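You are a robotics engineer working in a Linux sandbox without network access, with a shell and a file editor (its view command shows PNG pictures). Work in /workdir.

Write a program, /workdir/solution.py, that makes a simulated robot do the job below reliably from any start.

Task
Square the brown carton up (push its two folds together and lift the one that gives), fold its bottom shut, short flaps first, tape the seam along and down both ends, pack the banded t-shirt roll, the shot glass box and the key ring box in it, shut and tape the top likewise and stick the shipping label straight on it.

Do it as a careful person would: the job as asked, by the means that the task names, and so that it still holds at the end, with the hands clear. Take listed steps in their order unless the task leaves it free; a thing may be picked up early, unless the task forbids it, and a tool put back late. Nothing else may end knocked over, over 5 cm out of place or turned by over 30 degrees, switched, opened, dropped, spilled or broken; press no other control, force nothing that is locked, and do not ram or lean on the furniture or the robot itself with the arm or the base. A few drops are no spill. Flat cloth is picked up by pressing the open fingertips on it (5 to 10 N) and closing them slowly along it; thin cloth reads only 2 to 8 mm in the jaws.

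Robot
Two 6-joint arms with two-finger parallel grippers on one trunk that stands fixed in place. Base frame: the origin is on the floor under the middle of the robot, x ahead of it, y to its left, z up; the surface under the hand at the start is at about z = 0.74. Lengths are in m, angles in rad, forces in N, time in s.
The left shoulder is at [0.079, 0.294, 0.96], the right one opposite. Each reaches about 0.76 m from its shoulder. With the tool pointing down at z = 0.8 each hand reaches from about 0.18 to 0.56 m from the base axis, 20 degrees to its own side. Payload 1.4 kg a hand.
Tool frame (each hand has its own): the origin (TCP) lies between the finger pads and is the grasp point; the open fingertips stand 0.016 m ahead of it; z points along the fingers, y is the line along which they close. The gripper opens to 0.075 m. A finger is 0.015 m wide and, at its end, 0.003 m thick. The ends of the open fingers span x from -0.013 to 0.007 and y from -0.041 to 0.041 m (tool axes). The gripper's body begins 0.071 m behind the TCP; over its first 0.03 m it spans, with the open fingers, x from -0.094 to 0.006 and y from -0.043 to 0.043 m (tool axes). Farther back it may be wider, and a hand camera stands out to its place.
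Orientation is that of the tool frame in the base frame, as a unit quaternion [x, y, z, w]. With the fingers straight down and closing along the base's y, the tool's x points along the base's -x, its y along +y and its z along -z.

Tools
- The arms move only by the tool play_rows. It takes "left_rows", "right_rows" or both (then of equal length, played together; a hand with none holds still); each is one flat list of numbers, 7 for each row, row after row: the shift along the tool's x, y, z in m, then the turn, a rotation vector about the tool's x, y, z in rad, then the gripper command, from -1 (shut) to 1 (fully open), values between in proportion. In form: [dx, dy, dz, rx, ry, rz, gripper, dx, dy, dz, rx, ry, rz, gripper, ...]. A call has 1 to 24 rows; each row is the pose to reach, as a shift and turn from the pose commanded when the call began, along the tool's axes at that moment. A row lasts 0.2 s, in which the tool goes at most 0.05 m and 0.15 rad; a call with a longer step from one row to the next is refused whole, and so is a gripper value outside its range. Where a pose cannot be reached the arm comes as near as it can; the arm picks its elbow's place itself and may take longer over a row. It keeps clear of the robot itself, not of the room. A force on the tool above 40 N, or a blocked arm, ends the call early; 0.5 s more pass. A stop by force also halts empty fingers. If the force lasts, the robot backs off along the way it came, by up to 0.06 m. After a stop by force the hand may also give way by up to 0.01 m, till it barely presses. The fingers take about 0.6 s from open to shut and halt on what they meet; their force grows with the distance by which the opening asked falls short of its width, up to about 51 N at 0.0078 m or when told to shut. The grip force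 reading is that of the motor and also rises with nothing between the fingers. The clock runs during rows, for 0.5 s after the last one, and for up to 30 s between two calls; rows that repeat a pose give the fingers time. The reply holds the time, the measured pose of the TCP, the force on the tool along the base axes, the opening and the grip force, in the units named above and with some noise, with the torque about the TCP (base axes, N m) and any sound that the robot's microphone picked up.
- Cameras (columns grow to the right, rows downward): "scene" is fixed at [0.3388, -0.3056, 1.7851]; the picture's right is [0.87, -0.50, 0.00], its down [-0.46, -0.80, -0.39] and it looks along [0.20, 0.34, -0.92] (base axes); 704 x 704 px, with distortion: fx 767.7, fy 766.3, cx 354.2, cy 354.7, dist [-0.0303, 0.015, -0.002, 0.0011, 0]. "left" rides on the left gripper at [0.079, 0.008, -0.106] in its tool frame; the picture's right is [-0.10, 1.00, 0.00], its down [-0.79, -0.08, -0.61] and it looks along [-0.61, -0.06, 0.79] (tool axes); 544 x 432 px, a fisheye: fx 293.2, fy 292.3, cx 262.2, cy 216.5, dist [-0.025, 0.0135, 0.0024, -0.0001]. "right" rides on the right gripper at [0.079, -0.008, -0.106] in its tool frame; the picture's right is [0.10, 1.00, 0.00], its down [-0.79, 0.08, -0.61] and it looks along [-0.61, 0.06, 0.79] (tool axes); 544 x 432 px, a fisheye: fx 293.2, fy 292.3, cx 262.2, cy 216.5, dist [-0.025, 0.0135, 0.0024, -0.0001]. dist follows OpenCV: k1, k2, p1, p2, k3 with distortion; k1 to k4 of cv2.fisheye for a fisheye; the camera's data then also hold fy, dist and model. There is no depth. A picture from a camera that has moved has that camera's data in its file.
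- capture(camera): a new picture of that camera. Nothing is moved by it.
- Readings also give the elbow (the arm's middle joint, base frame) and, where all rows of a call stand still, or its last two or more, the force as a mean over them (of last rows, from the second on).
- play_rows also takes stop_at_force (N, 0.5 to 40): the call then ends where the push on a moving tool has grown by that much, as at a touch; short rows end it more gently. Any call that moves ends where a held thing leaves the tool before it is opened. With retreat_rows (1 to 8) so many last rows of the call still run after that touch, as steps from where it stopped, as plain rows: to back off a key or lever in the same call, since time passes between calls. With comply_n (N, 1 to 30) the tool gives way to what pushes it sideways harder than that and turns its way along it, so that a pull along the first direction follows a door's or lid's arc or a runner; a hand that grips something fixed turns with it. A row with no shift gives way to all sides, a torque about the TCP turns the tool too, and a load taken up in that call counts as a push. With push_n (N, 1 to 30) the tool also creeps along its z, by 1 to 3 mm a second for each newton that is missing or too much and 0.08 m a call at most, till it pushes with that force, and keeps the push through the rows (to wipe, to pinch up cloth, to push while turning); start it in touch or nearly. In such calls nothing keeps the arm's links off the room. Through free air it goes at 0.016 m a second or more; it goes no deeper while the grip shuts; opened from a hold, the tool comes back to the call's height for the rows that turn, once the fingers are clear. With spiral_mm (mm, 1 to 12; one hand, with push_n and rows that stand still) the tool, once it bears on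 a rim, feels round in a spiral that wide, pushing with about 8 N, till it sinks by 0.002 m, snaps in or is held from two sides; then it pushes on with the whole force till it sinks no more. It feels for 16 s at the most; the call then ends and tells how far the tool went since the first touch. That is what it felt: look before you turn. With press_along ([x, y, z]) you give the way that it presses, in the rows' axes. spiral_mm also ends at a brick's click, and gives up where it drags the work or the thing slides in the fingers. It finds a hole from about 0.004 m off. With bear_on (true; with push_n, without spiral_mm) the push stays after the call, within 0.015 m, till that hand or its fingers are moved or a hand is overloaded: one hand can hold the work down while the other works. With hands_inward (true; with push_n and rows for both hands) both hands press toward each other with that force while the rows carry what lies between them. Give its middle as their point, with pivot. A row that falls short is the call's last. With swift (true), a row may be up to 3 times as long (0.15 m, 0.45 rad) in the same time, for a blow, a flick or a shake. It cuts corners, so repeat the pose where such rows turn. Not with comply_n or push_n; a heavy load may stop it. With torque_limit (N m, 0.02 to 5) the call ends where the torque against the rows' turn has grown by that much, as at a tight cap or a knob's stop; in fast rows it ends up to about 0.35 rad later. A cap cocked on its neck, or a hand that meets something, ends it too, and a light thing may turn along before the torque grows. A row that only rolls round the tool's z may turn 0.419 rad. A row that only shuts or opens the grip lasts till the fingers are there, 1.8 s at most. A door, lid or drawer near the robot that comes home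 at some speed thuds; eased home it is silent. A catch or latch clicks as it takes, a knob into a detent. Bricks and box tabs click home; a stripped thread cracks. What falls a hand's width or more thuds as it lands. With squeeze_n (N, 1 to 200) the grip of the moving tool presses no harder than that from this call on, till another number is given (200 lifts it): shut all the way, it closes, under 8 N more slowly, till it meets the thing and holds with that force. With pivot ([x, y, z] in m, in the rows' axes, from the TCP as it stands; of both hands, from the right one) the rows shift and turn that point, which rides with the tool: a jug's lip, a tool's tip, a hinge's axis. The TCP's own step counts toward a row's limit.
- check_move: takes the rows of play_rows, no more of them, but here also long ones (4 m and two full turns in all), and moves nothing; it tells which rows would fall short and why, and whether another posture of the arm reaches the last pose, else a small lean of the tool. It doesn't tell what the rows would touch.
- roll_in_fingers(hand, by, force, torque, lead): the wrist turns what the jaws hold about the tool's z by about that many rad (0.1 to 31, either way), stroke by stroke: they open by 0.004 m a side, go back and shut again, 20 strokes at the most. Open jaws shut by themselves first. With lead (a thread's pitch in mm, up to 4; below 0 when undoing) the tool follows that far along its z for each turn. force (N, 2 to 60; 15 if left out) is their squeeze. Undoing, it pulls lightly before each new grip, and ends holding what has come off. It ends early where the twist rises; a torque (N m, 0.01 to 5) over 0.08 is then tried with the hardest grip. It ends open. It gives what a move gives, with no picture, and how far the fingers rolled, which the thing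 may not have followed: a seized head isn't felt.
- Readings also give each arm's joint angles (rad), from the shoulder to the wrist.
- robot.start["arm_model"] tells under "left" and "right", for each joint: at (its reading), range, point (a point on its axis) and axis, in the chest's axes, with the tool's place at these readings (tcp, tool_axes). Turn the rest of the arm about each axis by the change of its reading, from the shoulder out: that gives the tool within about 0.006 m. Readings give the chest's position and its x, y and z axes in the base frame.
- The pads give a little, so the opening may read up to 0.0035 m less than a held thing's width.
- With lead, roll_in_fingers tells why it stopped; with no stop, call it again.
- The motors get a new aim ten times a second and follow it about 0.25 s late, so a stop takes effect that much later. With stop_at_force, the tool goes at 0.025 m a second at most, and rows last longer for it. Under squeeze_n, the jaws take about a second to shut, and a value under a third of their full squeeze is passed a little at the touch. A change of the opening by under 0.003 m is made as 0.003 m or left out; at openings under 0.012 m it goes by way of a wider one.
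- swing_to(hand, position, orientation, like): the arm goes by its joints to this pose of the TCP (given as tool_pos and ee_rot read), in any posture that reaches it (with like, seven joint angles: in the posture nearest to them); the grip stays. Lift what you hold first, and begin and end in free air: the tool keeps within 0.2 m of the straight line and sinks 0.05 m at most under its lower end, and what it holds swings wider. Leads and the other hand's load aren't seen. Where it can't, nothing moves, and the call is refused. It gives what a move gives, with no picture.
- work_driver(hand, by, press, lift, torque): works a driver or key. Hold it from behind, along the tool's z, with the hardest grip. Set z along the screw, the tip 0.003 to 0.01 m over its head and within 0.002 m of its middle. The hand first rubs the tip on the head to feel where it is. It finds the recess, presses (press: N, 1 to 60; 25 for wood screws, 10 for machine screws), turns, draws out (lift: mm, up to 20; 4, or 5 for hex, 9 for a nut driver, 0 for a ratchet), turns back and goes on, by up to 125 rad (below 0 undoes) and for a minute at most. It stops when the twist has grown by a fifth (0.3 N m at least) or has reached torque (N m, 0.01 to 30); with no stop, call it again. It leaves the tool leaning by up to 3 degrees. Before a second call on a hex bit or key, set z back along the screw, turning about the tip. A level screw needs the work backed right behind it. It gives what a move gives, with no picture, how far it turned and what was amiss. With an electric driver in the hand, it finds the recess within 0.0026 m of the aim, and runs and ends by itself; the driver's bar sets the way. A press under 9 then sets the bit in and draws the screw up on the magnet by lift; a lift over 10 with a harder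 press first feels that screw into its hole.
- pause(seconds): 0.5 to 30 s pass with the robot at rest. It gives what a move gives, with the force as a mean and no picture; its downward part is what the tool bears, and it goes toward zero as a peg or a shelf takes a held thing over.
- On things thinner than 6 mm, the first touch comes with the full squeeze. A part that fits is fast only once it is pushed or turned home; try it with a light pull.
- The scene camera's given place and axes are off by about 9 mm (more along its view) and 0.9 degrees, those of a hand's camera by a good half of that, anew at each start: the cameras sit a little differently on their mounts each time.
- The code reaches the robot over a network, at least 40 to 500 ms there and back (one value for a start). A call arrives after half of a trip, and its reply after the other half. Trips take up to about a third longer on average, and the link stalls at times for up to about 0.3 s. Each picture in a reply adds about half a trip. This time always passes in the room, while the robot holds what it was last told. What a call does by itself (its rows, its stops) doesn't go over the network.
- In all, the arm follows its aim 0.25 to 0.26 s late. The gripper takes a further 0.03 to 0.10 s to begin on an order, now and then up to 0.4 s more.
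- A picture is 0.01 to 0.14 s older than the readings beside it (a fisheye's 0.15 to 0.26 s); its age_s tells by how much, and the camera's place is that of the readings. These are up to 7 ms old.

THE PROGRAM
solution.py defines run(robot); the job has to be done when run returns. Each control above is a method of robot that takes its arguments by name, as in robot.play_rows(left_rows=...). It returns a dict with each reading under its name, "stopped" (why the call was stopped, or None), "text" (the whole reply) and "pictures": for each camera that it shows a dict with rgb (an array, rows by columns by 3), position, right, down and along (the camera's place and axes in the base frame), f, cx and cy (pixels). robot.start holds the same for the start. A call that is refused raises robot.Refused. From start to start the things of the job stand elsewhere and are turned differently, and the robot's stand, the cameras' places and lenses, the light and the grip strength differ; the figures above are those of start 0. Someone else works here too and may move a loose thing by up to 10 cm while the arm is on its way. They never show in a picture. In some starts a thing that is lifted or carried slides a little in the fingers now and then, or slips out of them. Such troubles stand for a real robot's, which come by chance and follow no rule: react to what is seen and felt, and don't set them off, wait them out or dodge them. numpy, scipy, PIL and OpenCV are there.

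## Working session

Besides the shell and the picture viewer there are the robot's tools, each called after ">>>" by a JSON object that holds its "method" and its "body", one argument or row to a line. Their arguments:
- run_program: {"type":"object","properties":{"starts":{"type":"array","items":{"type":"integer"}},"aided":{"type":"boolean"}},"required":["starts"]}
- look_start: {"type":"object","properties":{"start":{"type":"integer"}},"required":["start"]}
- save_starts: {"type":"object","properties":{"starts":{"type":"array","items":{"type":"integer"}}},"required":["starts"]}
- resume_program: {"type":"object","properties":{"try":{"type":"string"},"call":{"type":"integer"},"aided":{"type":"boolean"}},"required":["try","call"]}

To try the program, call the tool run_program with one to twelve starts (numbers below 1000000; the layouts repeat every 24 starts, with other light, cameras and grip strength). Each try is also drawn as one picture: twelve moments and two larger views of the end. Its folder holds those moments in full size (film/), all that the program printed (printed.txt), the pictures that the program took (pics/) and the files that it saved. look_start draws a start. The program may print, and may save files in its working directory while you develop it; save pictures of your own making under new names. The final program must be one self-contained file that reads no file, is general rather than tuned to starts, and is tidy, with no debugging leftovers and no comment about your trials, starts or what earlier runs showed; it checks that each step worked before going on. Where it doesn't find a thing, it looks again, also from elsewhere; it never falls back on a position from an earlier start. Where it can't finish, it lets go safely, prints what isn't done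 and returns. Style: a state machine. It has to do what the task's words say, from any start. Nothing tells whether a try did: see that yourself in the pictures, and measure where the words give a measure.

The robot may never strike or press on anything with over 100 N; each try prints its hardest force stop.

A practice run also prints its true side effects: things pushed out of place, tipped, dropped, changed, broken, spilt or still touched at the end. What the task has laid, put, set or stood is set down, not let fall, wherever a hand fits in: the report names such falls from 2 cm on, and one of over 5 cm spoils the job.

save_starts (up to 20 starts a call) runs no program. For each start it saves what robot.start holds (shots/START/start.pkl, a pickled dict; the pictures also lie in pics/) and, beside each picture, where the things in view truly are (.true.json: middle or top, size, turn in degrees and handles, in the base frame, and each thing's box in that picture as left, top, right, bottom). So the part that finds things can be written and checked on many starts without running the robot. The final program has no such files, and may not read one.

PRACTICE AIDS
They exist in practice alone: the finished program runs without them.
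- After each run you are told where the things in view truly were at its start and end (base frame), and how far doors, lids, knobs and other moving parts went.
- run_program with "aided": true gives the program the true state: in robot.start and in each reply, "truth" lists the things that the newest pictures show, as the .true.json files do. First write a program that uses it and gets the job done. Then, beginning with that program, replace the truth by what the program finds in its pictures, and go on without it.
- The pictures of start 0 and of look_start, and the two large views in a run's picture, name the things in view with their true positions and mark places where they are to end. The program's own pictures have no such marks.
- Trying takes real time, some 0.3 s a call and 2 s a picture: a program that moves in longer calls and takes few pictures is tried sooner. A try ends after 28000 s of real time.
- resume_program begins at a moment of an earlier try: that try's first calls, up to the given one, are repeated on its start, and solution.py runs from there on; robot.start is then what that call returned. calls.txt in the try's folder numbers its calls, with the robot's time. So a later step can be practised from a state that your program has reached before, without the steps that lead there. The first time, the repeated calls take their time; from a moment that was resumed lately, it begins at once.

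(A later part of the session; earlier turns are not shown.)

>>> {"method": "run_program", "body": {
  "starts": [387,391,392,393,394,395,396,397,398,399,400,401]
}}

```text
start 387: the program ran to its end; ended at 1494 s after 538 calls; force stops 0; side effects: none; picture: runs/142_start387/film.png
truly, at the start (base frame, m): banded t-shirt roll middle [0.341, 0.232, 0.76], turned -50.0 degrees; brown carton inside top [0.455, 0.008, 0.818], turned -82.0 degrees; shot glass box middle [0.315, -0.15, 0.762], turned 37.0 degrees; key ring box middle [0.55, -0.323, 0.753], turned 132.0 degrees; shipping label middle [0.696, -0.292, 0.815], turned -102.0 degrees; brown carton left bottom flap middle [0.411, 0.032, 0.748], turned to 0.0 degrees (shut 90.0, open 0.0); brown carton front bottom flap middle [0.411, 0.002, 0.742], turned to 0.0 degrees (shut 90.0, open 0.0); brown carton left wall middle [0.495, 0.045, 0.748], turned to 2.0 degrees (shut 90.0, open 0.0); brown carton left top flap middle [0.579, 0.057, 0.748], turned to 0.0 degrees (shut 90.0, open 0.0); silicone wrap middle [0.472, -0.498, 0.772], turned -90.0 degrees; brown carton back bottom flap middle [0.433, -0.146, 0.751], turned to 0.0 degrees (shut 90.0, open 0.0); silicone wrap middle [0.472, -0.415, 0.772], turned -90.0 degrees; brown carton front top flap middle [0.587, 0.028, 0.742], turned to 0.0 degrees (shut 90.0, open 0.0); brown carton right bottom flap middle [0.442, -0.176, 0.744], turned to -0.0 degrees (shut 90.0, open 0.0); brown carton back wall middle [0.521, -0.133, 0.751], turned to 178.0 degrees (shut 90.0, open 0.0); silicone wrap middle [0.555, -0.498, 0.772], turned -90.0 degrees
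truly, at the end (base frame, m): brown carton middle [0.381, 0.075, 0.792], turned 28.0 degrees; shipping label middle [0.406, 0.028, 0.845], turned -62.0 degrees; folded printed t-shirt middle [0.388, 0.466, 0.792], turned -90.0 degrees; folded printed t-shirt middle [0.394, 0.46, 0.771], turned -89.0 degrees; folded printed t-shirt middle [0.397, 0.464, 0.75], turned -91.0 degrees; silicone wrap middle [0.472, -0.415, 0.772], turned -90.0 degrees; silicone wrap middle [0.472, -0.498, 0.772], turned -90.0 degrees; silicone wrap middle [0.555, -0.415, 0.772], turned -90.0 degrees; silicone wrap middle [0.555, -0.498, 0.772], turned -90.0 degrees; brown carton front top flap middle [0.399, 0.041, 0.843], turned to 90.2 degrees (shut 90.0, open 0.0); brown carton left top flap middle [0.356, -0.025, 0.839], turned to 89.9 degrees (shut 90.0, open 0.0); brown carton left wall middle [0.323, -0.043, 0.792], turned to 89.6 degrees (shut 90.0, open 0.0); brown carton back top flap middle [0.436, -0.027, 0.843], turned to 90.1 degrees (shut 90.0, open 0.0); brown carton back wall middle [0.454, -0.06, 0.792], turned to 90.4 degrees (shut 90.0, open 0.0); brown carton right top flap middle [0.478, 0.04, 0.839], turned to 89.9 degrees (shut 90.0, open 0.0); oven rack middle [0.532, -0.64, 0.799], turned -90.0 degrees
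truly, parts that move: brown carton left bottom flap turns from 90 (shut) to 0 (open) degrees: 0 at the start, -0.8 to 97.5 on the way, 89.7 at the end; brown carton front bottom flap turns from 90 (shut) to 0 (open) degrees: 0 at the start, -7.4 to 90.3 on the way, 90 at the end; brown carton left wall turns from 90 (shut) to 0 (open) degrees: 2 at the start, 2 to 135 on the way, 89.6 at the end; brown carton left top flap turns from 90 (shut) to 0 (open) degrees: 0 at the start, -5 to 94.1 on the way, 89.9 at the end; brown carton back bottom flap turns from 90 (shut) to 0 (open) degrees: 0 at the start, -7.1 to 90.3 on the way, 90 at the end; brown carton front top flap turns from 90 (shut) to 0 (open) degrees: 0 at the start, -0.8 to 90.3 on the way, 90.2 at the end; brown carton right bottom flap turns from 90 (shut) to 0 (open) degrees: -0 at the start, -0 to 92.7 on the way, 89.7 at the end; brown carton back wall turns from 90 (shut) to 0 (open) degrees: 178 at the start, 45 to 178 on the way, 90.4 at the end

start 391: the program ran to its end; ended at 1221 s after 542 calls; force stops 0; side effects: none; picture: runs/142_start391/film.png
truly, at the start (base frame, m): banded t-shirt roll middle [0.28, 0.068, 0.76], turned 82.0 degrees; brown carton inside top [0.467, 0.06, 0.818], turned -90.0 degrees; shot glass box middle [0.346, -0.31, 0.762], turned -91.0 degrees; key ring box middle [0.303, -0.128, 0.753], turned -100.0 degrees; shipping label middle [0.492, -0.28, 0.815], turned -103.0 degrees; brown carton left bottom flap middle [0.426, 0.09, 0.748], turned to 0.0 degrees (shut 90.0, open 0.0); brown carton front bottom flap middle [0.422, 0.06, 0.742], turned to 0.0 degrees (shut 90.0, open 0.0); brown carton left wall middle [0.511,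 0.09, 0.748], turned to 2.0 degrees (shut 90.0, open 0.0); brown carton back bottom flap middle [0.422, -0.09, 0.751], turned to 0.0 degrees (shut 90.0, open 0.0); label feeder middle [0.517, -0.286, 0.777], turned -103.0 degrees; brown carton back wall middle [0.511, -0.09, 0.751], turned to 178.0 degrees (shut 90.0, open 0.0); silicone wrap middle [0.422, -0.415, 0.772], turned -90.0 degrees; brown carton left top flap middle [0.596, 0.089, 0.748], turned to 0.0 degrees (shut 90.0, open 0.0); red tape gun middle [0.557, 0.26, 0.769], turned 4.0 degrees; brown carton front top flap middle [0.6, 0.059, 0.742], turned to 0.0 degrees (shut 90.0, open 0.0); silicone wrap middle [0.505, -0.415, 0.772], turned -90.0 degrees
truly, at the end (base frame, m): brown carton middle [0.383, 0.076, 0.792], turned 28.0 degrees; shipping label middle [0.409, 0.027, 0.845], turned -61.0 degrees; folded printed t-shirt middle [0.338, 0.466, 0.792], turned -90.0 degrees; folded printed t-shirt middle [0.344, 0.46, 0.771], turned -89.0 degrees; folded printed t-shirt middle [0.347, 0.464, 0.75], turned -91.0 degrees; silicone wrap middle [0.422, -0.415, 0.772], turned -90.0 degrees; silicone wrap middle [0.422, -0.498, 0.772], turned -90.0 degrees; silicone wrap middle [0.505, -0.415, 0.772], turned -90.0 degrees; label feeder middle [0.518, -0.286, 0.777], turned -104.0 degrees; silicone wrap middle [0.505, -0.498, 0.772], turned -90.0 degrees; red tape gun middle [0.555, 0.259, 0.769], turned 4.0 degrees; brown carton front top flap middle [0.401, 0.042, 0.843], turned to 90.2 degrees (shut 90.0, open 0.0); brown carton left top flap middle [0.358, -0.024, 0.839], turned to 89.9 degrees (shut 90.0, open 0.0); brown carton left wall middle [0.324, -0.042, 0.792], turned to 89.7 degrees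 (shut 90.0, open 0.0); oven rack middle [0.482, -0.64, 0.799], turned -90.0 degrees; brown carton back top flap middle [0.437, -0.026, 0.843], turned to 90.1 degrees (shut 90.0, open 0.0)
truly, parts that move: brown carton left bottom flap turns from 90 (shut) to 0 (open) degrees: 0 at the start, -0.5 to 97.3 on the way, 89.7 at the end; brown carton front bottom flap turns from 90 (shut) to 0 (open) degrees: 0 at the start, -6.9 to 90.3 on the way, 90 at the end; brown carton left wall turns from 90 (shut) to 0 (open) degrees: 2 at the start, 2 to 135 on the way, 89.7 at the end; brown carton back bottom flap turns from 90 (shut) to 0 (open) degrees: 0 at the start, -9.5 to 90.3 on the way, 90 at the end; brown carton back wall turns from 90 (shut) to 0 (open) degrees: 178 at the start, 45 to 178 on the way, 90.3 at the end; brown carton left top flap turns from 90 (shut) to 0 (open) degrees: 0 at the start, 0 to 92.3 on the way, 89.9 at the end; brown carton front top flap turns from 90 (shut) to 0 (open) degrees: 0 at the start, -0.9 to 90.3 on the way, 90.2 at the end; brown carton back top flap turns from 90 (shut) to 0 (open) degrees: 0 at the start, -2.1 to 90.3 on the way, 90.1 at the end
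pack: stopped in row 4 (right hand): the held thing left the tool; the commanded pose is now the measured one

start 392: the program ran to its end; ended at 1164 s after 529 calls; force stops 0; side effects: none; picture: runs/142_start392/film.png
truly, at the start (base frame, m): banded t-shirt roll middle [0.334, 0.333, 0.76], turned 118.0 degrees; brown carton inside top [0.398, 0.109, 0.818], turned -97.0 degrees; shot glass box middle [0.49, -0.223, 0.762], turned 16.0 degrees; key ring box middle [0.326, -0.229, 0.753], turned -64.0 degrees; shipping label middle [0.597, -0.227, 0.815], turned -83.0 degrees; brown carton left bottom flap middle [0.362, 0.144, 0.748], turned to 0.0 degrees (shut 90.0, open 0.0); brown carton front bottom flap middle [0.354, 0.114, 0.742], turned to 0.0 degrees (shut 90.0, open 0.0); brown carton left wall middle [0.446, 0.134, 0.748], turned to 2.0 degrees (shut 90.0, open 0.0); silicone wrap middle [0.422, -0.398, 0.772], turned -90.0 degrees; brown carton left top flap middle [0.53, 0.123, 0.748], turned to 0.0 degrees (shut 90.0, open 0.0); brown carton front top flap middle [0.531, 0.093, 0.742], turned to 0.0 degrees (shut 90.0, open 0.0); brown carton back bottom flap middle [0.336, -0.034, 0.751], turned to 0.0 degrees (shut 90.0, open 0.0); silicone wrap middle [0.422, -0.315, 0.772], turned -90.0 degrees; brown carton back wall middle [0.424, -0.045, 0.751], turned to 178.0 degrees (shut 90.0, open 0.0); brown carton right bottom flap middle [0.336, -0.065, 0.744], turned to -0.0 degrees (shut 90.0, open 0.0); silicone wrap middle [0.505, -0.398, 0.772], turned -90.0 degrees
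truly, at the end (base frame, m): brown carton middle [0.382, 0.079, 0.792], turned 28.0 degrees; shipping label middle [0.41, 0.03, 0.845], turned -62.0 degrees; silicone wrap middle [0.422, -0.398, 0.772], turned -90.0 degrees; silicone wrap middle [0.422, -0.315, 0.772], turned -90.0 degrees; folded printed t-shirt middle [0.338, 0.566, 0.792], turned -90.0 degrees; folded printed t-shirt middle [0.344, 0.56, 0.771], turned -89.0 degrees; silicone wrap middle [0.505, -0.398, 0.772], turned -90.0 degrees; silicone wrap middle [0.505, -0.315, 0.772], turned -90.0 degrees; folded printed t-shirt middle [0.347, 0.564, 0.75], turned -91.0 degrees; oven rack middle [0.482, -0.54, 0.799], turned -90.0 degrees; white shot glass middle [0.417, -0.676, 0.78], turned -90.0 degrees; brown carton front top flap middle [0.4, 0.045, 0.843], turned to 90.2 degrees (shut 90.0, open 0.0); brown carton left top flap middle [0.357, -0.021, 0.839], turned to 89.9 degrees (shut 90.0, open 0.0); brown carton left wall middle [0.323, -0.039, 0.792], turned to 89.7 degrees (shut 90.0, open 0.0); brown carton back top flap middle [0.436, -0.024, 0.843], turned to 90.0 degrees (shut 90.0, open 0.0); brown carton back wall middle [0.454, -0.057, 0.792], turned to 90.3 degrees (shut 90.0, open 0.0)
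truly, parts that move: brown carton left bottom flap turns from 90 (shut) to 0 (open) degrees: 0 at the start, -0.9 to 96.6 on the way, 89.7 at the end; brown carton front bottom flap turns from 90 (shut) to 0 (open) degrees: 0 at the start, -8.3 to 90.3 on the way, 90 at the end; brown carton left wall turns from 90 (shut) to 0 (open) degrees: 2 at the start, 2 to 135 on the way, 89.7 at the end; brown carton left top flap turns from 90 (shut) to 0 (open) degrees: 0 at the start, 0 to 92.9 on the way, 89.9 at the end; brown carton front top flap turns from 90 (shut) to 0 (open) degrees: 0 at the start, -2.3 to 90.3 on the way, 90.2 at the end; brown carton back bottom flap turns from 90 (shut) to 0 (open) degrees: 0 at the start, -8.9 to 90.2 on the way, 90 at the end; brown carton back wall turns from 90 (shut) to 0 (open) degrees: 178 at the start, 45 to 178 on the way, 90.3 at the end; brown carton right bottom flap turns from 90 (shut) to 0 (open) degrees: -0 at the start, -0.1 to 95.3 on the way, 89.7 at the end

start 393: the program ran to its end; ended at 1130 s after 569 calls; force stops 0; side effects: none; picture: runs/142_start393/film.png
truly, at the start (base frame, m): brown carton middle [0.42, 0.081, 0.742], turned -54.0 degrees; banded t-shirt roll middle [0.288, 0.291, 0.76], turned -150.0 degrees; brown carton inside top [0.384, 0.055, 0.818], turned -54.0 degrees; shot glass box middle [0.253, -0.227, 0.762], turned 134.0 degrees; key ring box middle [0.277, -0.098, 0.753], turned 159.0 degrees; shipping label middle [0.65, -0.209, 0.815], turned -116.0 degrees; brown carton left bottom flap middle [0.333, 0.056, 0.748], turned to 0.0 degrees (shut 90.0, open 0.0); brown carton left wall middle [0.402, 0.106, 0.748], turned to 2.0 degrees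 (shut 90.0, open 0.0); brown carton back bottom flap middle [0.436, -0.092, 0.751], turned to 0.0 degrees (shut 90.0, open 0.0); brown carton front bottom flap middle [0.348, 0.029, 0.742], turned to 0.0 degrees (shut 90.0, open 0.0); brown carton left top flap middle [0.471, 0.156, 0.748], turned to 0.0 degrees (shut 90.0, open 0.0); brown carton front top flap middle [0.492, 0.134, 0.742], turned to 0.0 degrees (shut 90.0, open 0.0); brown carton back wall middle [0.508, -0.04, 0.751], turned to 178.0 degrees (shut 90.0, open 0.0); silicone wrap middle [0.422, -0.365, 0.772], turned -90.0 degrees; silicone wrap middle [0.505, -0.365, 0.772], turned -90.0 degrees; brown carton back top flap middle [0.58, 0.013, 0.751], turned to 0.0 degrees (shut 90.0, open 0.0)
truly, at the end (base frame, m): brown carton middle [0.38, 0.078, 0.792], turned 28.0 degrees; shipping label middle [0.409, 0.03, 0.845], turned -61.0 degrees; folded printed t-shirt middle [0.338, 0.516, 0.792], turned -90.0 degrees; silicone wrap middle [0.422, -0.365, 0.772], turned -90.0 degrees; folded printed t-shirt middle [0.344, 0.51, 0.771], turned -89.0 degrees; silicone wrap middle [0.422, -0.448, 0.772], turned -90.0 degrees; folded printed t-shirt middle [0.347, 0.514, 0.75], turned -91.0 degrees; silicone wrap middle [0.505, -0.365, 0.772], turned -90.0 degrees; silicone wrap middle [0.505, -0.448, 0.772], turned -90.0 degrees; oven rack middle [0.482, -0.59, 0.799], turned -90.0 degrees; brown carton front top flap middle [0.398, 0.044, 0.843], turned to 90.2 degrees (shut 90.0, open 0.0); brown carton left top flap middle [0.356, -0.022, 0.839], turned to 89.9 degrees (shut 90.0, open 0.0); brown carton left wall middle [0.323, -0.041, 0.792], turned to 89.6 degrees (shut 90.0, open 0.0); brown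 carton right top flap middle [0.478, 0.042, 0.839], turned to 89.9 degrees (shut 90.0, open 0.0); brown carton back top flap middle [0.436, -0.024, 0.843], turned to 90.1 degrees (shut 90.0, open 0.0); brown carton back wall middle [0.454, -0.057, 0.792], turned to 90.4 degrees (shut 90.0, open 0.0)
truly, parts that move: brown carton left bottom flap turns from 90 (shut) to 0 (open) degrees: 0 at the start, -2.3 to 95.9 on the way, 89.7 at the end; brown carton left wall turns from 90 (shut) to 0 (open) degrees: 2 at the start, 2 to 135 on the way, 89.6 at the end; brown carton back bottom flap turns from 90 (shut) to 0 (open) degrees: 0 at the start, -9.9 to 90.3 on the way, 90 at the end; brown carton front bottom flap turns from 90 (shut) to 0 (open) degrees: 0 at the start, -8.9 to 90.3 on the way, 90 at the end; brown carton left top flap turns from 90 (shut) to 0 (open) degrees: 0 at the start, 0 to 90.9 on the way, 89.9 at the end; brown carton front top flap turns from 90 (shut) to 0 (open) degrees: 0 at the start, -0.5 to 90.3 on the way, 90.2 at the end; brown carton back wall turns from 90 (shut) to 0 (open) degrees: 178 at the start, 45 to 178 on the way, 90.4 at the end; brown carton back top flap turns from 90 (shut) to 0 (open) degrees: 0 at the start, -2.5 to 90.3 on the way, 90.1 at the end
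pack: stopped in row 3 (left hand): the held thing left the tool; the commanded pose is now the measured one
pack: stopped in row 3 (left hand): the held thing left the tool; the commanded pose is now the measured one

start 394: the program ran to its end; ended at 1203 s after 531 calls; force stops 0; side effects: none; picture: runs/142_start394/film.png
truly, at the start (base frame, m): banded t-shirt roll middle [0.409, 0.26, 0.76], turned 131.0 degrees; brown carton inside top [0.39, 0.058, 0.818], turned -99.0 degrees; shot glass box middle [0.322, -0.252, 0.762], turned 1.0 degrees; key ring box middle [0.458, -0.308, 0.753], turned 31.0 degrees; shipping label middle [0.699, -0.295, 0.815], turned -103.0 degrees; silicone wrap middle [0.472, -0.498, 0.772], turned -90.0 degrees; silicone wrap middle [0.472, -0.415, 0.772], turned -90.0 degrees; brown carton left bottom flap middle [0.355, 0.094, 0.748], turned to 0.0 degrees (shut 90.0, open 0.0); brown carton front bottom flap middle [0.346, 0.065, 0.742], turned to 0.0 degrees (shut 90.0, open 0.0); brown carton back bottom flap middle [0.321, -0.083, 0.751], turned to 0.0 degrees (shut 90.0, open 0.0); silicone wrap middle [0.555, -0.498, 0.772], turned -90.0 degrees; brown carton left wall middle [0.438, 0.08, 0.748], turned to 2.0 degrees (shut 90.0, open 0.0); oven rack middle [0.532, -0.64, 0.799], turned -90.0 degrees; brown carton right bottom flap middle [0.32, -0.113, 0.744], turned to -0.0 degrees (shut 90.0, open 0.0); silicone wrap middle [0.555, -0.415, 0.772], turned -90.0 degrees; white shot glass middle [0.467, -0.776, 0.78], turned -90.0 degrees
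truly, at the end (base frame, m): brown carton middle [0.382, 0.073, 0.792], turned 28.0 degrees; shipping label middle [0.409, 0.022, 0.845], turned -62.0 degrees; folded printed t-shirt middle [0.388, 0.466, 0.792], turned -90.0 degrees; folded printed t-shirt middle [0.394, 0.46, 0.771], turned -89.0 degrees; silicone wrap middle [0.472, -0.415, 0.772], turned -90.0 degrees; folded printed t-shirt middle [0.397, 0.465, 0.75], turned -91.0 degrees; silicone wrap middle [0.472, -0.498, 0.772], turned -90.0 degrees; silicone wrap middle [0.555, -0.415, 0.772], turned -90.0 degrees; silicone wrap middle [0.555, -0.498, 0.772], turned -90.0 degrees; brown carton left top flap middle [0.358, -0.027, 0.839], turned to 89.9 degrees (shut 90.0, open 0.0); brown carton front top flap middle [0.4, 0.039, 0.843], turned to 90.2 degrees (shut 90.0, open 0.0); brown carton left wall middle [0.324, -0.045, 0.792], turned to 89.7 degrees (shut 90.0, open 0.0); brown carton back top flap middle [0.437, -0.029, 0.843], turned to 90.1 degrees (shut 90.0, open 0.0); brown carton back wall middle [0.455, -0.063, 0.792], turned to 90.3 degrees (shut 90.0, open 0.0); brown carton right top flap middle [0.479, 0.037, 0.839], turned to 89.9 degrees (shut 90.0, open 0.0); oven rack middle [0.532, -0.64, 0.799], turned -90.0 degrees
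truly, parts that move: brown carton left bottom flap turns from 90 (shut) to 0 (open) degrees: 0 at the start, -1.6 to 98.6 on the way, 89.7 at the end; brown carton front bottom flap turns from 90 (shut) to 0 (open) degrees: 0 at the start, -7.7 to 90.3 on the way, 90 at the end; brown carton back bottom flap turns from 90 (shut) to 0 (open) degrees: 0 at the start, -10.3 to 90.3 on the way, 90 at the end; brown carton left wall turns from 90 (shut) to 0 (open) degrees: 2 at the start, 2 to 135 on the way, 89.7 at the end; brown carton right bottom flap turns from 90 (shut) to 0 (open) degrees: -0 at the start, -1.1 to 94.4 on the way, 89.7 at the end; brown carton back wall turns from 90 (shut) to 0 (open) degrees: 178 at the start, 45 to 178 on the way, 90.3 at the end; brown carton right wall turns from 90 (shut) to 0 (open) degrees: 2 at the start, 2 to 135 on the way, 89.7 at the end; brown carton back top flap turns from 90 (shut) to 0 (open) degrees: 0 at the start, -2.3 to 90.3 on the way, 90.1 at the end

start 395: the program ran to its end; ended at 1267 s after 532 calls; force stops 0; side effects: none; picture: runs/142_start395/film.png
truly, at the start (base frame, m): banded t-shirt roll middle [0.329, 0.255, 0.76], turned 63.0 degrees; brown carton inside top [0.454, 0.099, 0.818], turned -98.0 degrees; shot glass box middle [0.493, -0.213, 0.762], turned -81.0 degrees; key ring box middle [0.303, -0.214, 0.753], turned -166.0 degrees; shipping label middle [0.624, -0.251, 0.815], turned -53.0 degrees; silicone wrap middle [0.422, -0.448, 0.772], turned -90.0 degrees; silicone wrap middle [0.422, -0.365, 0.772], turned -90.0 degrees; silicone wrap middle [0.505, -0.448, 0.772], turned -90.0 degrees; oven rack middle [0.482, -0.59, 0.799], turned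 -90.0 degrees; brown carton left bottom flap middle [0.418, 0.134, 0.748], turned to 0.0 degrees (shut 90.0, open 0.0); brown carton front bottom flap middle [0.41, 0.105, 0.742], turned to 0.0 degrees (shut 90.0, open 0.0); white shot glass middle [0.417, -0.726, 0.78], turned -90.0 degrees; silicone wrap middle [0.505, -0.365, 0.772], turned -90.0 degrees; brown carton back bottom flap middle [0.39, -0.044, 0.751], turned to 0.0 degrees (shut 90.0, open 0.0); brown carton left wall middle [0.502, 0.122, 0.748], turned to 2.0 degrees (shut 90.0, open 0.0); brown carton right bottom flap middle [0.39, -0.074, 0.744], turned to -0.0 degrees (shut 90.0, open 0.0)
truly, at the end (base frame, m): brown carton middle [0.378, 0.074, 0.792], turned 28.0 degrees; shipping label middle [0.411, 0.026, 0.845], turned -63.0 degrees; folded printed t-shirt middle [0.338, 0.516, 0.792], turned -90.0 degrees; silicone wrap middle [0.422, -0.365, 0.772], turned -90.0 degrees; silicone wrap middle [0.422, -0.448, 0.772], turned -90.0 degrees; folded printed t-shirt middle [0.344, 0.51, 0.771], turned -89.0 degrees; folded printed t-shirt middle [0.347, 0.514, 0.75], turned -91.0 degrees; silicone wrap middle [0.505, -0.365, 0.772], turned -90.0 degrees; silicone wrap middle [0.505, -0.448, 0.772], turned -90.0 degrees; oven rack middle [0.482, -0.59, 0.799], turned -90.0 degrees; brown carton left top flap middle [0.353, -0.026, 0.839], turned to 89.9 degrees (shut 90.0, open 0.0); brown carton front top flap middle [0.396, 0.04, 0.843], turned to 90.2 degrees (shut 90.0, open 0.0); brown carton left wall middle [0.32, -0.044, 0.792], turned to 89.5 degrees (shut 90.0, open 0.0); brown carton back top flap middle [0.433, -0.028, 0.843], turned to 90.1 degrees (shut 90.0, open 0.0); brown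 carton back wall middle [0.45, -0.062, 0.792], turned to 90.5 degrees (shut 90.0, open 0.0); white shot glass middle [0.417, -0.726, 0.78], turned -90.0 degrees
truly, parts that move: brown carton left bottom flap turns from 90 (shut) to 0 (open) degrees: 0 at the start, -1.3 to 97.4 on the way, 89.7 at the end; brown carton front bottom flap turns from 90 (shut) to 0 (open) degrees: 0 at the start, -6.4 to 90.3 on the way, 90 at the end; brown carton back bottom flap turns from 90 (shut) to 0 (open) degrees: 0 at the start, -7 to 90.3 on the way, 90 at the end; brown carton left wall turns from 90 (shut) to 0 (open) degrees: 2 at the start, 2 to 135 on the way, 89.5 at the end; brown carton right bottom flap turns from 90 (shut) to 0 (open) degrees: -0 at the start, -0.1 to 92.6 on the way, 89.7 at the end; brown carton back wall turns from 90 (shut) to 0 (open) degrees: 178 at the start, 45 to 178 on the way, 90.5 at the end; brown carton right wall turns from 90 (shut) to 0 (open) degrees: 2 at the start, 2 to 135 on the way, 89.5 at the end; brown carton back top flap turns from 90 (shut) to 0 (open) degrees: 0 at the start, -1.8 to 90.3 on the way, 90.1 at the end

start 396: the program ran to its end; ended at 1242 s after 563 calls; force stops 0; side effects: none; picture: runs/142_start396/film.png
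truly, at the start (base frame, m): banded t-shirt roll middle [0.302, 0.196, 0.76], turned -132.0 degrees; brown carton inside top [0.461, -0.014, 0.818], turned -98.0 degrees; shot glass box middle [0.69, -0.098, 0.762], turned 157.0 degrees; key ring box middle [0.31, -0.321, 0.753], turned -178.0 degrees; shipping label middle [0.664, -0.368, 0.815], turned -101.0 degrees; brown carton back bottom flap middle [0.397, -0.156, 0.751], turned to 0.0 degrees (shut 90.0, open 0.0); brown carton back wall middle [0.485, -0.168, 0.751], turned to 178.0 degrees (shut 90.0, open 0.0); brown carton left bottom flap middle [0.425, 0.022, 0.748], turned to 0.0 degrees (shut 90.0, open 0.0); brown carton front bottom flap middle [0.417, -0.008, 0.742], turned to 0.0 degrees (shut 90.0, open 0.0); brown carton back top flap middle [0.573, -0.18, 0.751], turned to 0.0 degrees (shut 90.0, open 0.0); brown carton left wall middle [0.509, 0.01, 0.748], turned to 2.0 degrees (shut 90.0, open 0.0); brown carton front top flap middle [0.593, -0.032, 0.742], turned to 0.0 degrees (shut 90.0, open 0.0); silicone wrap middle [0.472, -0.465, 0.772], turned -90.0 degrees; brown carton left top flap middle [0.593, -0.001, 0.748], turned to 0.0 degrees (shut 90.0, open 0.0); silicone wrap middle [0.555, -0.465, 0.772], turned -90.0 degrees; folded printed t-shirt middle [0.388, 0.416, 0.792], turned -90.0 degrees
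truly, at the end (base frame, m): brown carton middle [0.38, 0.075, 0.792], turned 27.0 degrees; shipping label middle [0.408, 0.03, 0.845], turned -64.0 degrees; folded printed t-shirt middle [0.388, 0.416, 0.792], turned -90.0 degrees; folded printed t-shirt middle [0.394, 0.41, 0.771], turned -89.0 degrees; folded printed t-shirt middle [0.397, 0.414, 0.75], turned -91.0 degrees; silicone wrap middle [0.472, -0.465, 0.772], turned -90.0 degrees; silicone wrap middle [0.472, -0.548, 0.772], turned -90.0 degrees; silicone wrap middle [0.555, -0.465, 0.772], turned -90.0 degrees; silicone wrap middle [0.555, -0.548, 0.772], turned -90.0 degrees; brown carton front top flap middle [0.397, 0.042, 0.843], turned to 90.2 degrees (shut 90.0, open 0.0); brown carton left top flap middle [0.355, -0.024, 0.839], turned to 89.9 degrees (shut 90.0, open 0.0); brown carton left wall middle [0.321, -0.042, 0.792], turned to 89.6 degrees (shut 90.0, open 0.0); brown carton back top flap middle [0.434, -0.027, 0.843], turned to 90.1 degrees (shut 90.0, open 0.0); brown carton back wall middle [0.451, -0.061, 0.792], turned to 90.4 degrees (shut 90.0, open 0.0); brown carton right top flap middle [0.477, 0.039, 0.839], turned to 89.9 degrees (shut 90.0, open 0.0); brown carton right wall middle [0.511, 0.056, 0.792], turned to 89.6 degrees (shut 90.0, open 0.0)
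truly, parts that move: brown carton back bottom flap turns from 90 (shut) to 0 (open) degrees: 0 at the start, -12.4 to 90.3 on the way, 90 at the end; brown carton back wall turns from 90 (shut) to 0 (open) degrees: 178 at the start, 45 to 178 on the way, 90.4 at the end; brown carton left bottom flap turns from 90 (shut) to 0 (open) degrees: 0 at the start, -1.1 to 97.8 on the way, 89.7 at the end; brown carton front bottom flap turns from 90 (shut) to 0 (open) degrees: 0 at the start, -9 to 90.3 on the way, 90 at the end; brown carton back top flap turns from 90 (shut) to 0 (open) degrees: 0 at the start, -1.9 to 90.3 on the way, 90.1 at the end; brown carton left wall turns from 90 (shut) to 0 (open) degrees: 2 at the start, 2 to 135 on the way, 89.6 at the end; brown carton front top flap turns from 90 (shut) to 0 (open) degrees: 0 at the start, -3.2 to 90.3 on the way, 90.2 at the end; brown carton left top flap turns from 90 (shut) to 0 (open) degrees: 0 at the start, -0.7 to 95.5 on the way, 89.9 at the end

start 397: the program ran to its end; ended at 1190 s after 539 calls; force stops 0; side effects: none; picture: runs/142_start397/film.png
truly, at the start (base frame, m): banded t-shirt roll middle [0.315, 0.216, 0.76], turned -97.0 degrees; brown carton inside top [0.496, 0.183, 0.818], turned -98.0 degrees; shot glass box middle [0.525, -0.204, 0.762], turned -136.0 degrees; key ring box middle [0.378, -0.249, 0.753], turned 61.0 degrees; shipping label middle [0.637, -0.191, 0.815], turned -101.0 degrees; brown carton left bottom flap middle [0.46, 0.218, 0.748], turned to 0.0 degrees (shut 90.0, open 0.0); brown carton front bottom flap middle [0.452, 0.189, 0.742], turned to 0.0 degrees (shut 90.0, open 0.0); silicone wrap middle [0.472, -0.398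, 0.772], turned -90.0 degrees; brown carton back bottom flap middle [0.431, 0.04, 0.751], turned to 0.0 degrees (shut 90.0, open 0.0); silicone wrap middle [0.472, -0.315, 0.772], turned -90.0 degrees; brown carton left wall middle [0.544, 0.206, 0.748], turned to 2.0 degrees (shut 90.0, open 0.0); brown carton right bottom flap middle [0.43, 0.01, 0.744], turned to -0.0 degrees (shut 90.0, open 0.0); silicone wrap middle [0.555, -0.398, 0.772], turned -90.0 degrees; oven rack middle [0.532, -0.54, 0.799], turned -90.0 degrees; brown carton back wall middle [0.519, 0.028, 0.751], turned to 178.0 degrees (shut 90.0, open 0.0); white shot glass middle [0.467, -0.676, 0.78], turned -90.0 degrees
truly, at the end (base frame, m): brown carton middle [0.385, 0.079, 0.792], turned 28.0 degrees; shipping label middle [0.412, 0.03, 0.845], turned -61.0 degrees; silicone wrap middle [0.472, -0.398, 0.772], turned -90.0 degrees; folded printed t-shirt middle [0.388, 0.566, 0.792], turned -90.0 degrees; silicone wrap middle [0.472, -0.315, 0.772], turned -90.0 degrees; folded printed t-shirt middle [0.394, 0.56, 0.771], turned -89.0 degrees; folded printed t-shirt middle [0.397, 0.564, 0.75], turned -91.0 degrees; silicone wrap middle [0.555, -0.398, 0.772], turned -90.0 degrees; silicone wrap middle [0.555, -0.315, 0.772], turned -90.0 degrees; oven rack middle [0.532, -0.54, 0.799], turned -90.0 degrees; brown carton front top flap middle [0.403, 0.046, 0.843], turned to 90.2 degrees (shut 90.0, open 0.0); brown carton left top flap middle [0.361, -0.021, 0.839], turned to 89.9 degrees (shut 90.0, open 0.0); brown carton left wall middle [0.328, -0.039, 0.792], turned to 89.8 degrees (shut 90.0, open 0.0); white shot glass middle [0.467, -0.676, 0.78], turned -90.0 degrees; brown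 carton back top flap middle [0.44, -0.022, 0.843], turned to 90.1 degrees (shut 90.0, open 0.0); brown carton right top flap middle [0.482, 0.044, 0.839], turned to 89.9 degrees (shut 90.0, open 0.0)
truly, parts that move: brown carton left bottom flap turns from 90 (shut) to 0 (open) degrees: 0 at the start, -2.2 to 95.1 on the way, 89.7 at the end; brown carton front bottom flap turns from 90 (shut) to 0 (open) degrees: 0 at the start, -7.3 to 90.3 on the way, 90 at the end; brown carton back bottom flap turns from 90 (shut) to 0 (open) degrees: 0 at the start, -6.7 to 90.3 on the way, 90 at the end; brown carton left wall turns from 90 (shut) to 0 (open) degrees: 2 at the start, 2 to 135 on the way, 89.8 at the end; brown carton right bottom flap turns from 90 (shut) to 0 (open) degrees: -0 at the start, -1 to 91.8 on the way, 89.7 at the end; brown carton back wall turns from 90 (shut) to 0 (open) degrees: 178 at the start, 45 to 178 on the way, 90.2 at the end; brown carton right wall turns from 90 (shut) to 0 (open) degrees: 2 at the start, 2 to 135 on the way, 89.8 at the end; brown carton back top flap turns from 90 (shut) to 0 (open) degrees: 0 at the start, -2.4 to 90.3 on the way, 90.1 at the end

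start 398: the program ran to its end; ended at 1199 s after 593 calls; force stops 0; side effects: none; picture: runs/142_start398/film.png
truly, at the start (base frame, m): banded t-shirt roll middle [0.453, 0.376, 0.76], turned 15.0 degrees; brown carton inside top [0.418, 0.174, 0.818], turned -88.0 degrees; shot glass box middle [0.525, -0.192, 0.762], turned -73.0 degrees; key ring box middle [0.381, -0.274, 0.753], turned 41.0 degrees; shipping label middle [0.641, -0.197, 0.815], turned -86.0 degrees; brown carton left bottom flap middle [0.377, 0.202, 0.748], turned to 0.0 degrees (shut 90.0, open 0.0); brown carton front bottom flap middle [0.374, 0.172, 0.742], turned to 0.0 degrees (shut 90.0, open 0.0); brown carton left wall middle [0.462, 0.205, 0.748], turned to 2.0 degrees (shut 90.0, open 0.0); brown carton back bottom flap middle [0.38, 0.022, 0.751], turned to 0.0 degrees (shut 90.0, open 0.0); silicone wrap middle [0.472, -0.398, 0.772], turned -90.0 degrees; brown carton left top flap middle [0.547, 0.209, 0.748], turned to 0.0 degrees (shut 90.0, open 0.0); brown carton back wall middle [0.468, 0.025, 0.751], turned to 178.0 degrees (shut 90.0, open 0.0); brown carton right bottom flap middle [0.385, -0.008, 0.744], turned to -0.0 degrees (shut 90.0, open 0.0); brown carton front top flap middle [0.552, 0.179, 0.742], turned to 0.0 degrees (shut 90.0, open 0.0); silicone wrap middle [0.472, -0.315, 0.772], turned -90.0 degrees; brown carton right wall middle [0.47, -0.005, 0.744], turned to 2.0 degrees (shut 90.0, open 0.0)
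truly, at the end (base frame, m): brown carton middle [0.384, 0.077, 0.792], turned 27.0 degrees; shipping label middle [0.41, 0.027, 0.845], turned -62.0 degrees; silicone wrap middle [0.472, -0.398, 0.772], turned -90.0 degrees; silicone wrap middle [0.472, -0.315, 0.772], turned -90.0 degrees; folded printed t-shirt middle [0.388, 0.566, 0.792], turned -90.0 degrees; folded printed t-shirt middle [0.394, 0.56, 0.771], turned -89.0 degrees; folded printed t-shirt middle [0.397, 0.565, 0.75], turned -91.0 degrees; silicone wrap middle [0.555, -0.398, 0.772], turned -90.0 degrees; silicone wrap middle [0.555, -0.315, 0.772], turned -90.0 degrees; oven rack middle [0.532, -0.54, 0.799], turned -90.0 degrees; brown carton front top flap middle [0.402, 0.043, 0.843], turned to 90.2 degrees (shut 90.0, open 0.0); brown carton left top flap middle [0.359, -0.022, 0.839], turned to 89.9 degrees (shut 90.0, open 0.0); brown carton left wall middle [0.325, -0.04, 0.792], turned to 89.6 degrees (shut 90.0, open 0.0); white shot glass middle [0.467, -0.676, 0.78], turned -90.0 degrees; brown carton back top flap middle [0.438, -0.025, 0.843], turned to 90.1 degrees (shut 90.0, open 0.0); brown carton back wall middle [0.456, -0.059, 0.792], turned to 90.4 degrees (shut 90.0, open 0.0)
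truly, parts that move: brown carton left bottom flap turns from 90 (shut) to 0 (open) degrees: 0 at the start, -1 to 97.7 on the way, 89.7 at the end; brown carton front bottom flap turns from 90 (shut) to 0 (open) degrees: 0 at the start, -7.7 to 90.3 on the way, 90 at the end; brown carton left wall turns from 90 (shut) to 0 (open) degrees: 2 at the start, 2 to 135 on the way, 89.6 at the end; brown carton back bottom flap turns from 90 (shut) to 0 (open) degrees: 0 at the start, -7.4 to 90.3 on the way, 90 at the end; brown carton left top flap turns from 90 (shut) to 0 (open) degrees: 0 at the start, 0 to 92.9 on the way, 89.9 at the end; brown carton back wall turns from 90 (shut) to 0 (open) degrees: 178 at the start, 45 to 178 on the way, 90.4 at the end; brown carton right bottom flap turns from 90 (shut) to 0 (open) degrees: -0 at the start, -0.4 to 91.3 on the way, 89.7 at the end; brown carton front top flap turns from 90 (shut) to 0 (open) degrees: 0 at the start, -3.5 to 90.3 on the way, 90.2 at the end
tape: the tape gun does not sit in the hand as it should

start 399: the program ran to its end; ended at 1121 s after 531 calls; force stops 0; side effects: none; picture: runs/142_start399/film.png
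truly, at the start (base frame, m): banded t-shirt roll middle [0.332, 0.227, 0.76], turned -179.0 degrees; brown carton inside top [0.459, 0.026, 0.818], turned -90.0 degrees; shot glass box middle [0.433, -0.299, 0.762], turned -111.0 degrees; key ring box middle [0.256, -0.221, 0.753], turned -169.0 degrees; shipping label middle [0.619, -0.3, 0.815], turned -80.0 degrees; brown carton left bottom flap middle [0.419, 0.056, 0.748], turned to 0.0 degrees (shut 90.0, open 0.0); brown carton front bottom flap middle [0.415, 0.026, 0.742], turned to 0.0 degrees (shut 90.0, open 0.0); brown carton back bottom flap middle [0.414, -0.124, 0.751], turned to 0.0 degrees (shut 90.0, open 0.0); silicone wrap middle [0.422, -0.415, 0.772], turned -90.0 degrees; brown carton left wall middle [0.504, 0.056, 0.748], turned to 2.0 degrees (shut 90.0, open 0.0); brown carton back wall middle [0.502, -0.124, 0.751], turned to 178.0 degrees (shut 90.0, open 0.0); silicone wrap middle [0.505, -0.415, 0.772], turned -90.0 degrees; silicone wrap middle [0.422, -0.498, 0.772], turned -90.0 degrees; brown carton left top flap middle [0.589, 0.055, 0.748], turned to 0.0 degrees (shut 90.0, open 0.0); brown carton back top flap middle [0.591, -0.125, 0.751], turned to 0.0 degrees (shut 90.0, open 0.0); brown carton front top flap middle [0.592, 0.025, 0.742], turned to 0.0 degrees (shut 90.0, open 0.0)
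truly, at the end (base frame, m): brown carton middle [0.386, 0.07, 0.792], turned 28.0 degrees; shipping label middle [0.414, 0.022, 0.845], turned -61.0 degrees; folded printed t-shirt middle [0.338, 0.466, 0.792], turned -90.0 degrees; folded printed t-shirt middle [0.344, 0.46, 0.771], turned -89.0 degrees; silicone wrap middle [0.422, -0.415, 0.772], turned -90.0 degrees; folded printed t-shirt middle [0.347, 0.464, 0.75], turned -91.0 degrees; silicone wrap middle [0.422, -0.498, 0.772], turned -90.0 degrees; silicone wrap middle [0.505, -0.415, 0.772], turned -90.0 degrees; silicone wrap middle [0.505, -0.498, 0.772], turned -90.0 degrees; brown carton left top flap middle [0.362, -0.03, 0.839], turned to 89.9 degrees (shut 90.0, open 0.0); brown carton left wall middle [0.328, -0.048, 0.792], turned to 89.8 degrees (shut 90.0, open 0.0); oven rack middle [0.482, -0.64, 0.799], turned -90.0 degrees; brown carton back top flap middle [0.44, -0.031, 0.843], turned to 90.1 degrees (shut 90.0, open 0.0); brown carton back wall middle [0.459, -0.065, 0.792], turned to 90.2 degrees (shut 90.0, open 0.0); brown carton front top flap middle [0.404, 0.037, 0.843], turned to 90.2 degrees (shut 90.0, open 0.0); label feeder middle [0.645, -0.295, 0.777], turned -80.0 degrees
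truly, parts that move: brown carton left bottom flap turns from 90 (shut) to 0 (open) degrees: 0 at the start, -1.4 to 95 on the way, 89.7 at the end; brown carton front bottom flap turns from 90 (shut) to 0 (open) degrees: 0 at the start, -9.2 to 90.3 on the way, 90 at the end; brown carton back bottom flap turns from 90 (shut) to 0 (open) degrees: 0 at the start, -10.8 to 90.3 on the way, 90 at the end; brown carton left wall turns from 90 (shut) to 0 (open) degrees: 2 at the start, 2 to 135 on the way, 89.8 at the end; brown carton back wall turns from 90 (shut) to 0 (open) degrees: 178 at the start, 45 to 178 on the way, 90.2 at the end; brown carton left top flap turns from 90 (shut) to 0 (open) degrees: 0 at the start, 0 to 90 on the way, 89.9 at the end; brown carton back top flap turns from 90 (shut) to 0 (open) degrees: 0 at the start, -2.3 to 90.3 on the way, 90.1 at the end; brown carton front top flap turns from 90 (shut) to 0 (open) degrees: 0 at the start, -1.6 to 90.3 on the way, 90.2 at the end

start 400: the program ran to its end; ended at 1076 s after 540 calls; force stops 0; side effects: none; picture: runs/142_start400/film.png
truly, at the start (base frame, m): banded t-shirt roll middle [0.351, 0.254, 0.76], turned -142.0 degrees; brown carton inside top [0.47, 0.09, 0.818], turned -86.0 degrees; shot glass box middle [0.503, -0.232, 0.762], turned -102.0 degrees; key ring box middle [0.281, -0.107, 0.753], turned -89.0 degrees; shipping label middle [0.648, -0.232, 0.815], turned -63.0 degrees; brown carton left bottom flap middle [0.427, 0.117, 0.748], turned to 0.0 degrees (shut 90.0, open 0.0); silicone wrap middle [0.422, -0.448, 0.772], turned -90.0 degrees; brown carton front bottom flap middle [0.426, 0.087, 0.742], turned to 0.0 degrees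 (shut 90.0, open 0.0); silicone wrap middle [0.422, -0.365, 0.772], turned -90.0 degrees; brown carton left wall middle [0.512, 0.123, 0.748], turned to 2.0 degrees (shut 90.0, open 0.0); silicone wrap middle [0.505, -0.448, 0.772], turned -90.0 degrees; silicone wrap middle [0.505, -0.365, 0.772], turned -90.0 degrees; oven rack middle [0.482, -0.59, 0.799], turned -90.0 degrees; brown carton left top flap middle [0.597, 0.129, 0.748], turned to 0.0 degrees (shut 90.0, open 0.0); brown carton back bottom flap middle [0.436, -0.063, 0.751], turned to 0.0 degrees (shut 90.0, open 0.0); brown carton front top flap middle [0.603, 0.099, 0.742], turned to 0.0 degrees (shut 90.0, open 0.0)
truly, at the end (base frame, m): brown carton middle [0.382, 0.078, 0.792], turned 28.0 degrees; shipping label middle [0.413, 0.032, 0.845], turned -62.0 degrees; folded printed t-shirt middle [0.338, 0.516, 0.792], turned -90.0 degrees; silicone wrap middle [0.422, -0.365, 0.772], turned -90.0 degrees; folded printed t-shirt middle [0.344, 0.51, 0.771], turned -89.0 degrees; silicone wrap middle [0.422, -0.448, 0.772], turned -90.0 degrees; folded printed t-shirt middle [0.347, 0.514, 0.75], turned -91.0 degrees; silicone wrap middle [0.505, -0.365, 0.772], turned -90.0 degrees; silicone wrap middle [0.505, -0.448, 0.772], turned -90.0 degrees; oven rack middle [0.482, -0.59, 0.799], turned -90.0 degrees; brown carton front top flap middle [0.4, 0.044, 0.843], turned to 90.2 degrees (shut 90.0, open 0.0); brown carton left top flap middle [0.358, -0.022, 0.839], turned to 89.9 degrees (shut 90.0, open 0.0); brown carton left wall middle [0.325, -0.04, 0.792], turned to 89.6 degrees (shut 90.0, open 0.0); brown carton back top flap middle [0.437, -0.024, 0.843], turned to 90.1 degrees (shut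 90.0, open 0.0); brown carton back wall middle [0.455, -0.057, 0.792], turned to 90.4 degrees (shut 90.0, open 0.0); white shot glass middle [0.417, -0.726, 0.78], turned -90.0 degrees
truly, parts that move: brown carton left bottom flap turns from 90 (shut) to 0 (open) degrees: 0 at the start, -2.1 to 97.4 on the way, 89.7 at the end; brown carton front bottom flap turns from 90 (shut) to 0 (open) degrees: 0 at the start, -10.1 to 90.3 on the way, 90 at the end; brown carton left wall turns from 90 (shut) to 0 (open) degrees: 2 at the start, 2 to 135 on the way, 89.6 at the end; brown carton left top flap turns from 90 (shut) to 0 (open) degrees: 0 at the start, 0 to 93.4 on the way, 89.9 at the end; brown carton back bottom flap turns from 90 (shut) to 0 (open) degrees: 0 at the start, -10.3 to 90.3 on the way, 90 at the end; brown carton front top flap turns from 90 (shut) to 0 (open) degrees: 0 at the start, -2.6 to 90.3 on the way, 90.2 at the end; brown carton right bottom flap turns from 90 (shut) to 0 (open) degrees: -0 at the start, -0.1 to 94 on the way, 89.7 at the end; brown carton back wall turns from 90 (shut) to 0 (open) degrees: 178 at the start, 45 to 178 on the way, 90.4 at the end

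start 401: the program ran to its end; ended at 1114 s after 526 calls; force stops 0; side effects: none; picture: runs/142_start401/film.png
truly, at the start (base frame, m): banded t-shirt roll middle [0.424, 0.263, 0.76], turned 152.0 degrees; brown carton inside top [0.435, 0.057, 0.818], turned -132.0 degrees; shot glass box middle [0.54, -0.283, 0.762], turned -83.0 degrees; key ring box middle [0.415, -0.288, 0.753], turned 166.0 degrees; shipping label middle [0.656, -0.201, 0.815], turned -120.0 degrees; brown carton back bottom flap middle [0.303, -0.025, 0.751], turned to 0.0 degrees (shut 90.0, open 0.0); brown carton front bottom flap middle [0.402, 0.086, 0.742], turned to 0.0 degrees (shut 90.0, open 0.0); brown carton right bottom flap middle [0.285, -0.051, 0.744], turned to -0.0 degrees (shut 90.0, open 0.0); brown carton left bottom flap middle [0.425, 0.106, 0.748], turned to 0.0 degrees (shut 90.0, open 0.0); silicone wrap middle [0.472, -0.498, 0.772], turned -90.0 degrees; silicone wrap middle [0.472, -0.415, 0.772], turned -90.0 degrees; brown carton back wall middle [0.369, -0.085, 0.751], turned to 178.0 degrees (shut 90.0, open 0.0); brown carton right wall middle [0.349, -0.107, 0.744], turned to 2.0 degrees (shut 90.0, open 0.0); brown carton left wall middle [0.489, 0.05, 0.748], turned to 2.0 degrees (shut 90.0, open 0.0); silicone wrap middle [0.555, -0.498, 0.772], turned -90.0 degrees; silicone wrap middle [0.555, -0.415, 0.772], turned -90.0 degrees
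truly, at the end (base frame, m): brown carton middle [0.386, 0.08, 0.792], turned 26.0 degrees; shipping label middle [0.413, 0.028, 0.845], turned -63.0 degrees; folded printed t-shirt middle [0.388, 0.466, 0.792], turned -90.0 degrees; folded printed t-shirt middle [0.394, 0.46, 0.771], turned -89.0 degrees; folded printed t-shirt middle [0.397, 0.464, 0.75], turned -91.0 degrees; silicone wrap middle [0.472, -0.415, 0.772], turned -90.0 degrees; silicone wrap middle [0.472, -0.498, 0.772], turned -90.0 degrees; silicone wrap middle [0.555, -0.415, 0.772], turned -90.0 degrees; silicone wrap middle [0.555, -0.498, 0.772], turned -90.0 degrees; brown carton front top flap middle [0.403, 0.045, 0.843], turned to 90.2 degrees (shut 90.0, open 0.0); brown carton left top flap middle [0.358, -0.019, 0.839], turned to 89.9 degrees (shut 90.0, open 0.0); brown carton left wall middle [0.324, -0.036, 0.792], turned to 89.8 degrees (shut 90.0, open 0.0); brown carton right top flap middle [0.482, 0.041, 0.839], turned to 89.9 degrees (shut 90.0, open 0.0); brown carton back top flap middle [0.437, -0.024, 0.843], turned to 90.1 degrees (shut 90.0, open 0.0); brown carton back wall middle [0.454, -0.058, 0.792], turned to 90.2 degrees (shut 90.0, open 0.0); oven rack middle [0.532, -0.64, 0.799], turned -90.0 degrees
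truly, parts that move: brown carton back bottom flap turns from 90 (shut) to 0 (open) degrees: 0 at the start, -13 to 90.3 on the way, 90 at the end; brown carton front bottom flap turns from 90 (shut) to 0 (open) degrees: 0 at the start, -10 to 90.3 on the way, 90 at the end; brown carton right bottom flap turns from 90 (shut) to 0 (open) degrees: -0 at the start, -0.8 to 94 on the way, 89.7 at the end; brown carton left bottom flap turns from 90 (shut) to 0 (open) degrees: 0 at the start, -2 to 96.8 on the way, 89.7 at the end; brown carton back wall turns from 90 (shut) to 0 (open) degrees: 178 at the start, 45 to 178 on the way, 90.2 at the end; brown carton right wall turns from 90 (shut) to 0 (open) degrees: 2 at the start, 2 to 135 on the way, 89.8 at the end; brown carton left wall turns from 90 (shut) to 0 (open) degrees: 2 at the start, 2 to 135 on the way, 89.8 at the end; brown carton right top flap turns from 90 (shut) to 0 (open) degrees: -0 at the start, -0 to 96.9 on the way, 89.9 at the end
```

```bash
cd /workdir; cmp solution.py tmp/release_142.py && echo same; for s in 387 391 392 393 394 395 396 397 398 399 400 401; do echo "== $s"; cat runs/142_start$s/printed.txt; done; cat dev/proof; dev/proof 142 387 391 392 393 394 395; cp tmp/a.png tmp/proof_a.png; dev/proof 142 396 397 398 399 400 401; cp tmp/a.png tmp/proof_b.png
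```

```text
same
== 387
== 391
pack: stopped in row 4 (right hand): the held thing left the tool; the commanded pose is now the measured one
== 392
== 393
pack: stopped in row 3 (left hand): the held thing left the tool; the commanded pose is now the measured one
pack: stopped in row 3 (left hand): the held thing left the tool; the commanded pose is now the measured one
== 394
== 395
== 396
== 397
== 398
tape: the tape gun does not sit in the hand as it should
== 399
== 400
== 401
#!/usr/bin/env python3
"""dev/proof run starts...: per try the scene crops after bottom taping, after packing and at the end."""
import sys, glob, json, os, numpy as np
from PIL import Image, ImageDraw, ImageOps
run, S = sys.argv[1], sys.argv[2:]
def crop(f, p, half=0.16, size=232):
    c = json.load(open(f[:-4] + '.json'))
    d = np.array(p) - c['position']; z = d @ c['along']
    fx = c.get('f', c.get('fx'))
    u, v = c['cx'] + fx * (d @ c['right']) / z, c['cy'] + fx * (d @ c['down']) / z
    r = fx * half / z
    im = Image.open(f).convert('RGB').crop((int(u - r), int(v - r), int(u + r), int(v + r))).resize((size, size), Image.LANCZOS)
    return im.point(lambda x: int(255 * (x / 255) ** 0.7))
W = Image.new('RGB', (6 * 232, (len(S) + 1) // 2 * 232))
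for i, s in enumerate(S):
    fs = sorted(glob.glob(f'runs/{run}_start{s}/pics/*.png'))
    kinds = [os.path.basename(f).split('_')[1][0] for f in fs]
    k = ''.join(kinds)
    n = [int(os.path.basename(f)[:3]) for f in fs]
    # the two tape strokes are runs of >=4 left pictures with uneven gaps, late in the try
    import re
    strokes = [m for m in re.finditer('l{4,}', k) if n[m.start()] > 200 and n[m.end() - 1] - n[m.start()] > 14]
    packs = [j for j in range(len(k)) if k[j] == 'r' and j > strokes[0].end()]
    lastpack = max(j for j in packs if j < strokes[-1].start())
    first = [m for m in strokes if m.end() < lastpack][-1]
    pick = [next(j for j in range(first.end(), len(k)) if k[j] == 's'), next(j for j in range(lastpack, len(k)) if k[j] == 's'), max(j for j in range(len(k)) if k[j] == 's')]
    for c, (j, p) in enumerate(zip(pick, [(0.41, 0.02, 0.82), (0.35, 0.025, 0.8), (0.41, 0.02, 0.82)])):
        im = crop(fs[j], p)
        ImageDraw.Draw(im).text((3, 3), f'{s} #{n[j]}', fill=(255, 255, 0))
        W.paste(im, (((i % 2) * 3 + c) * 232, (i // 2) * 232))
W.save('tmp/a.png')
```

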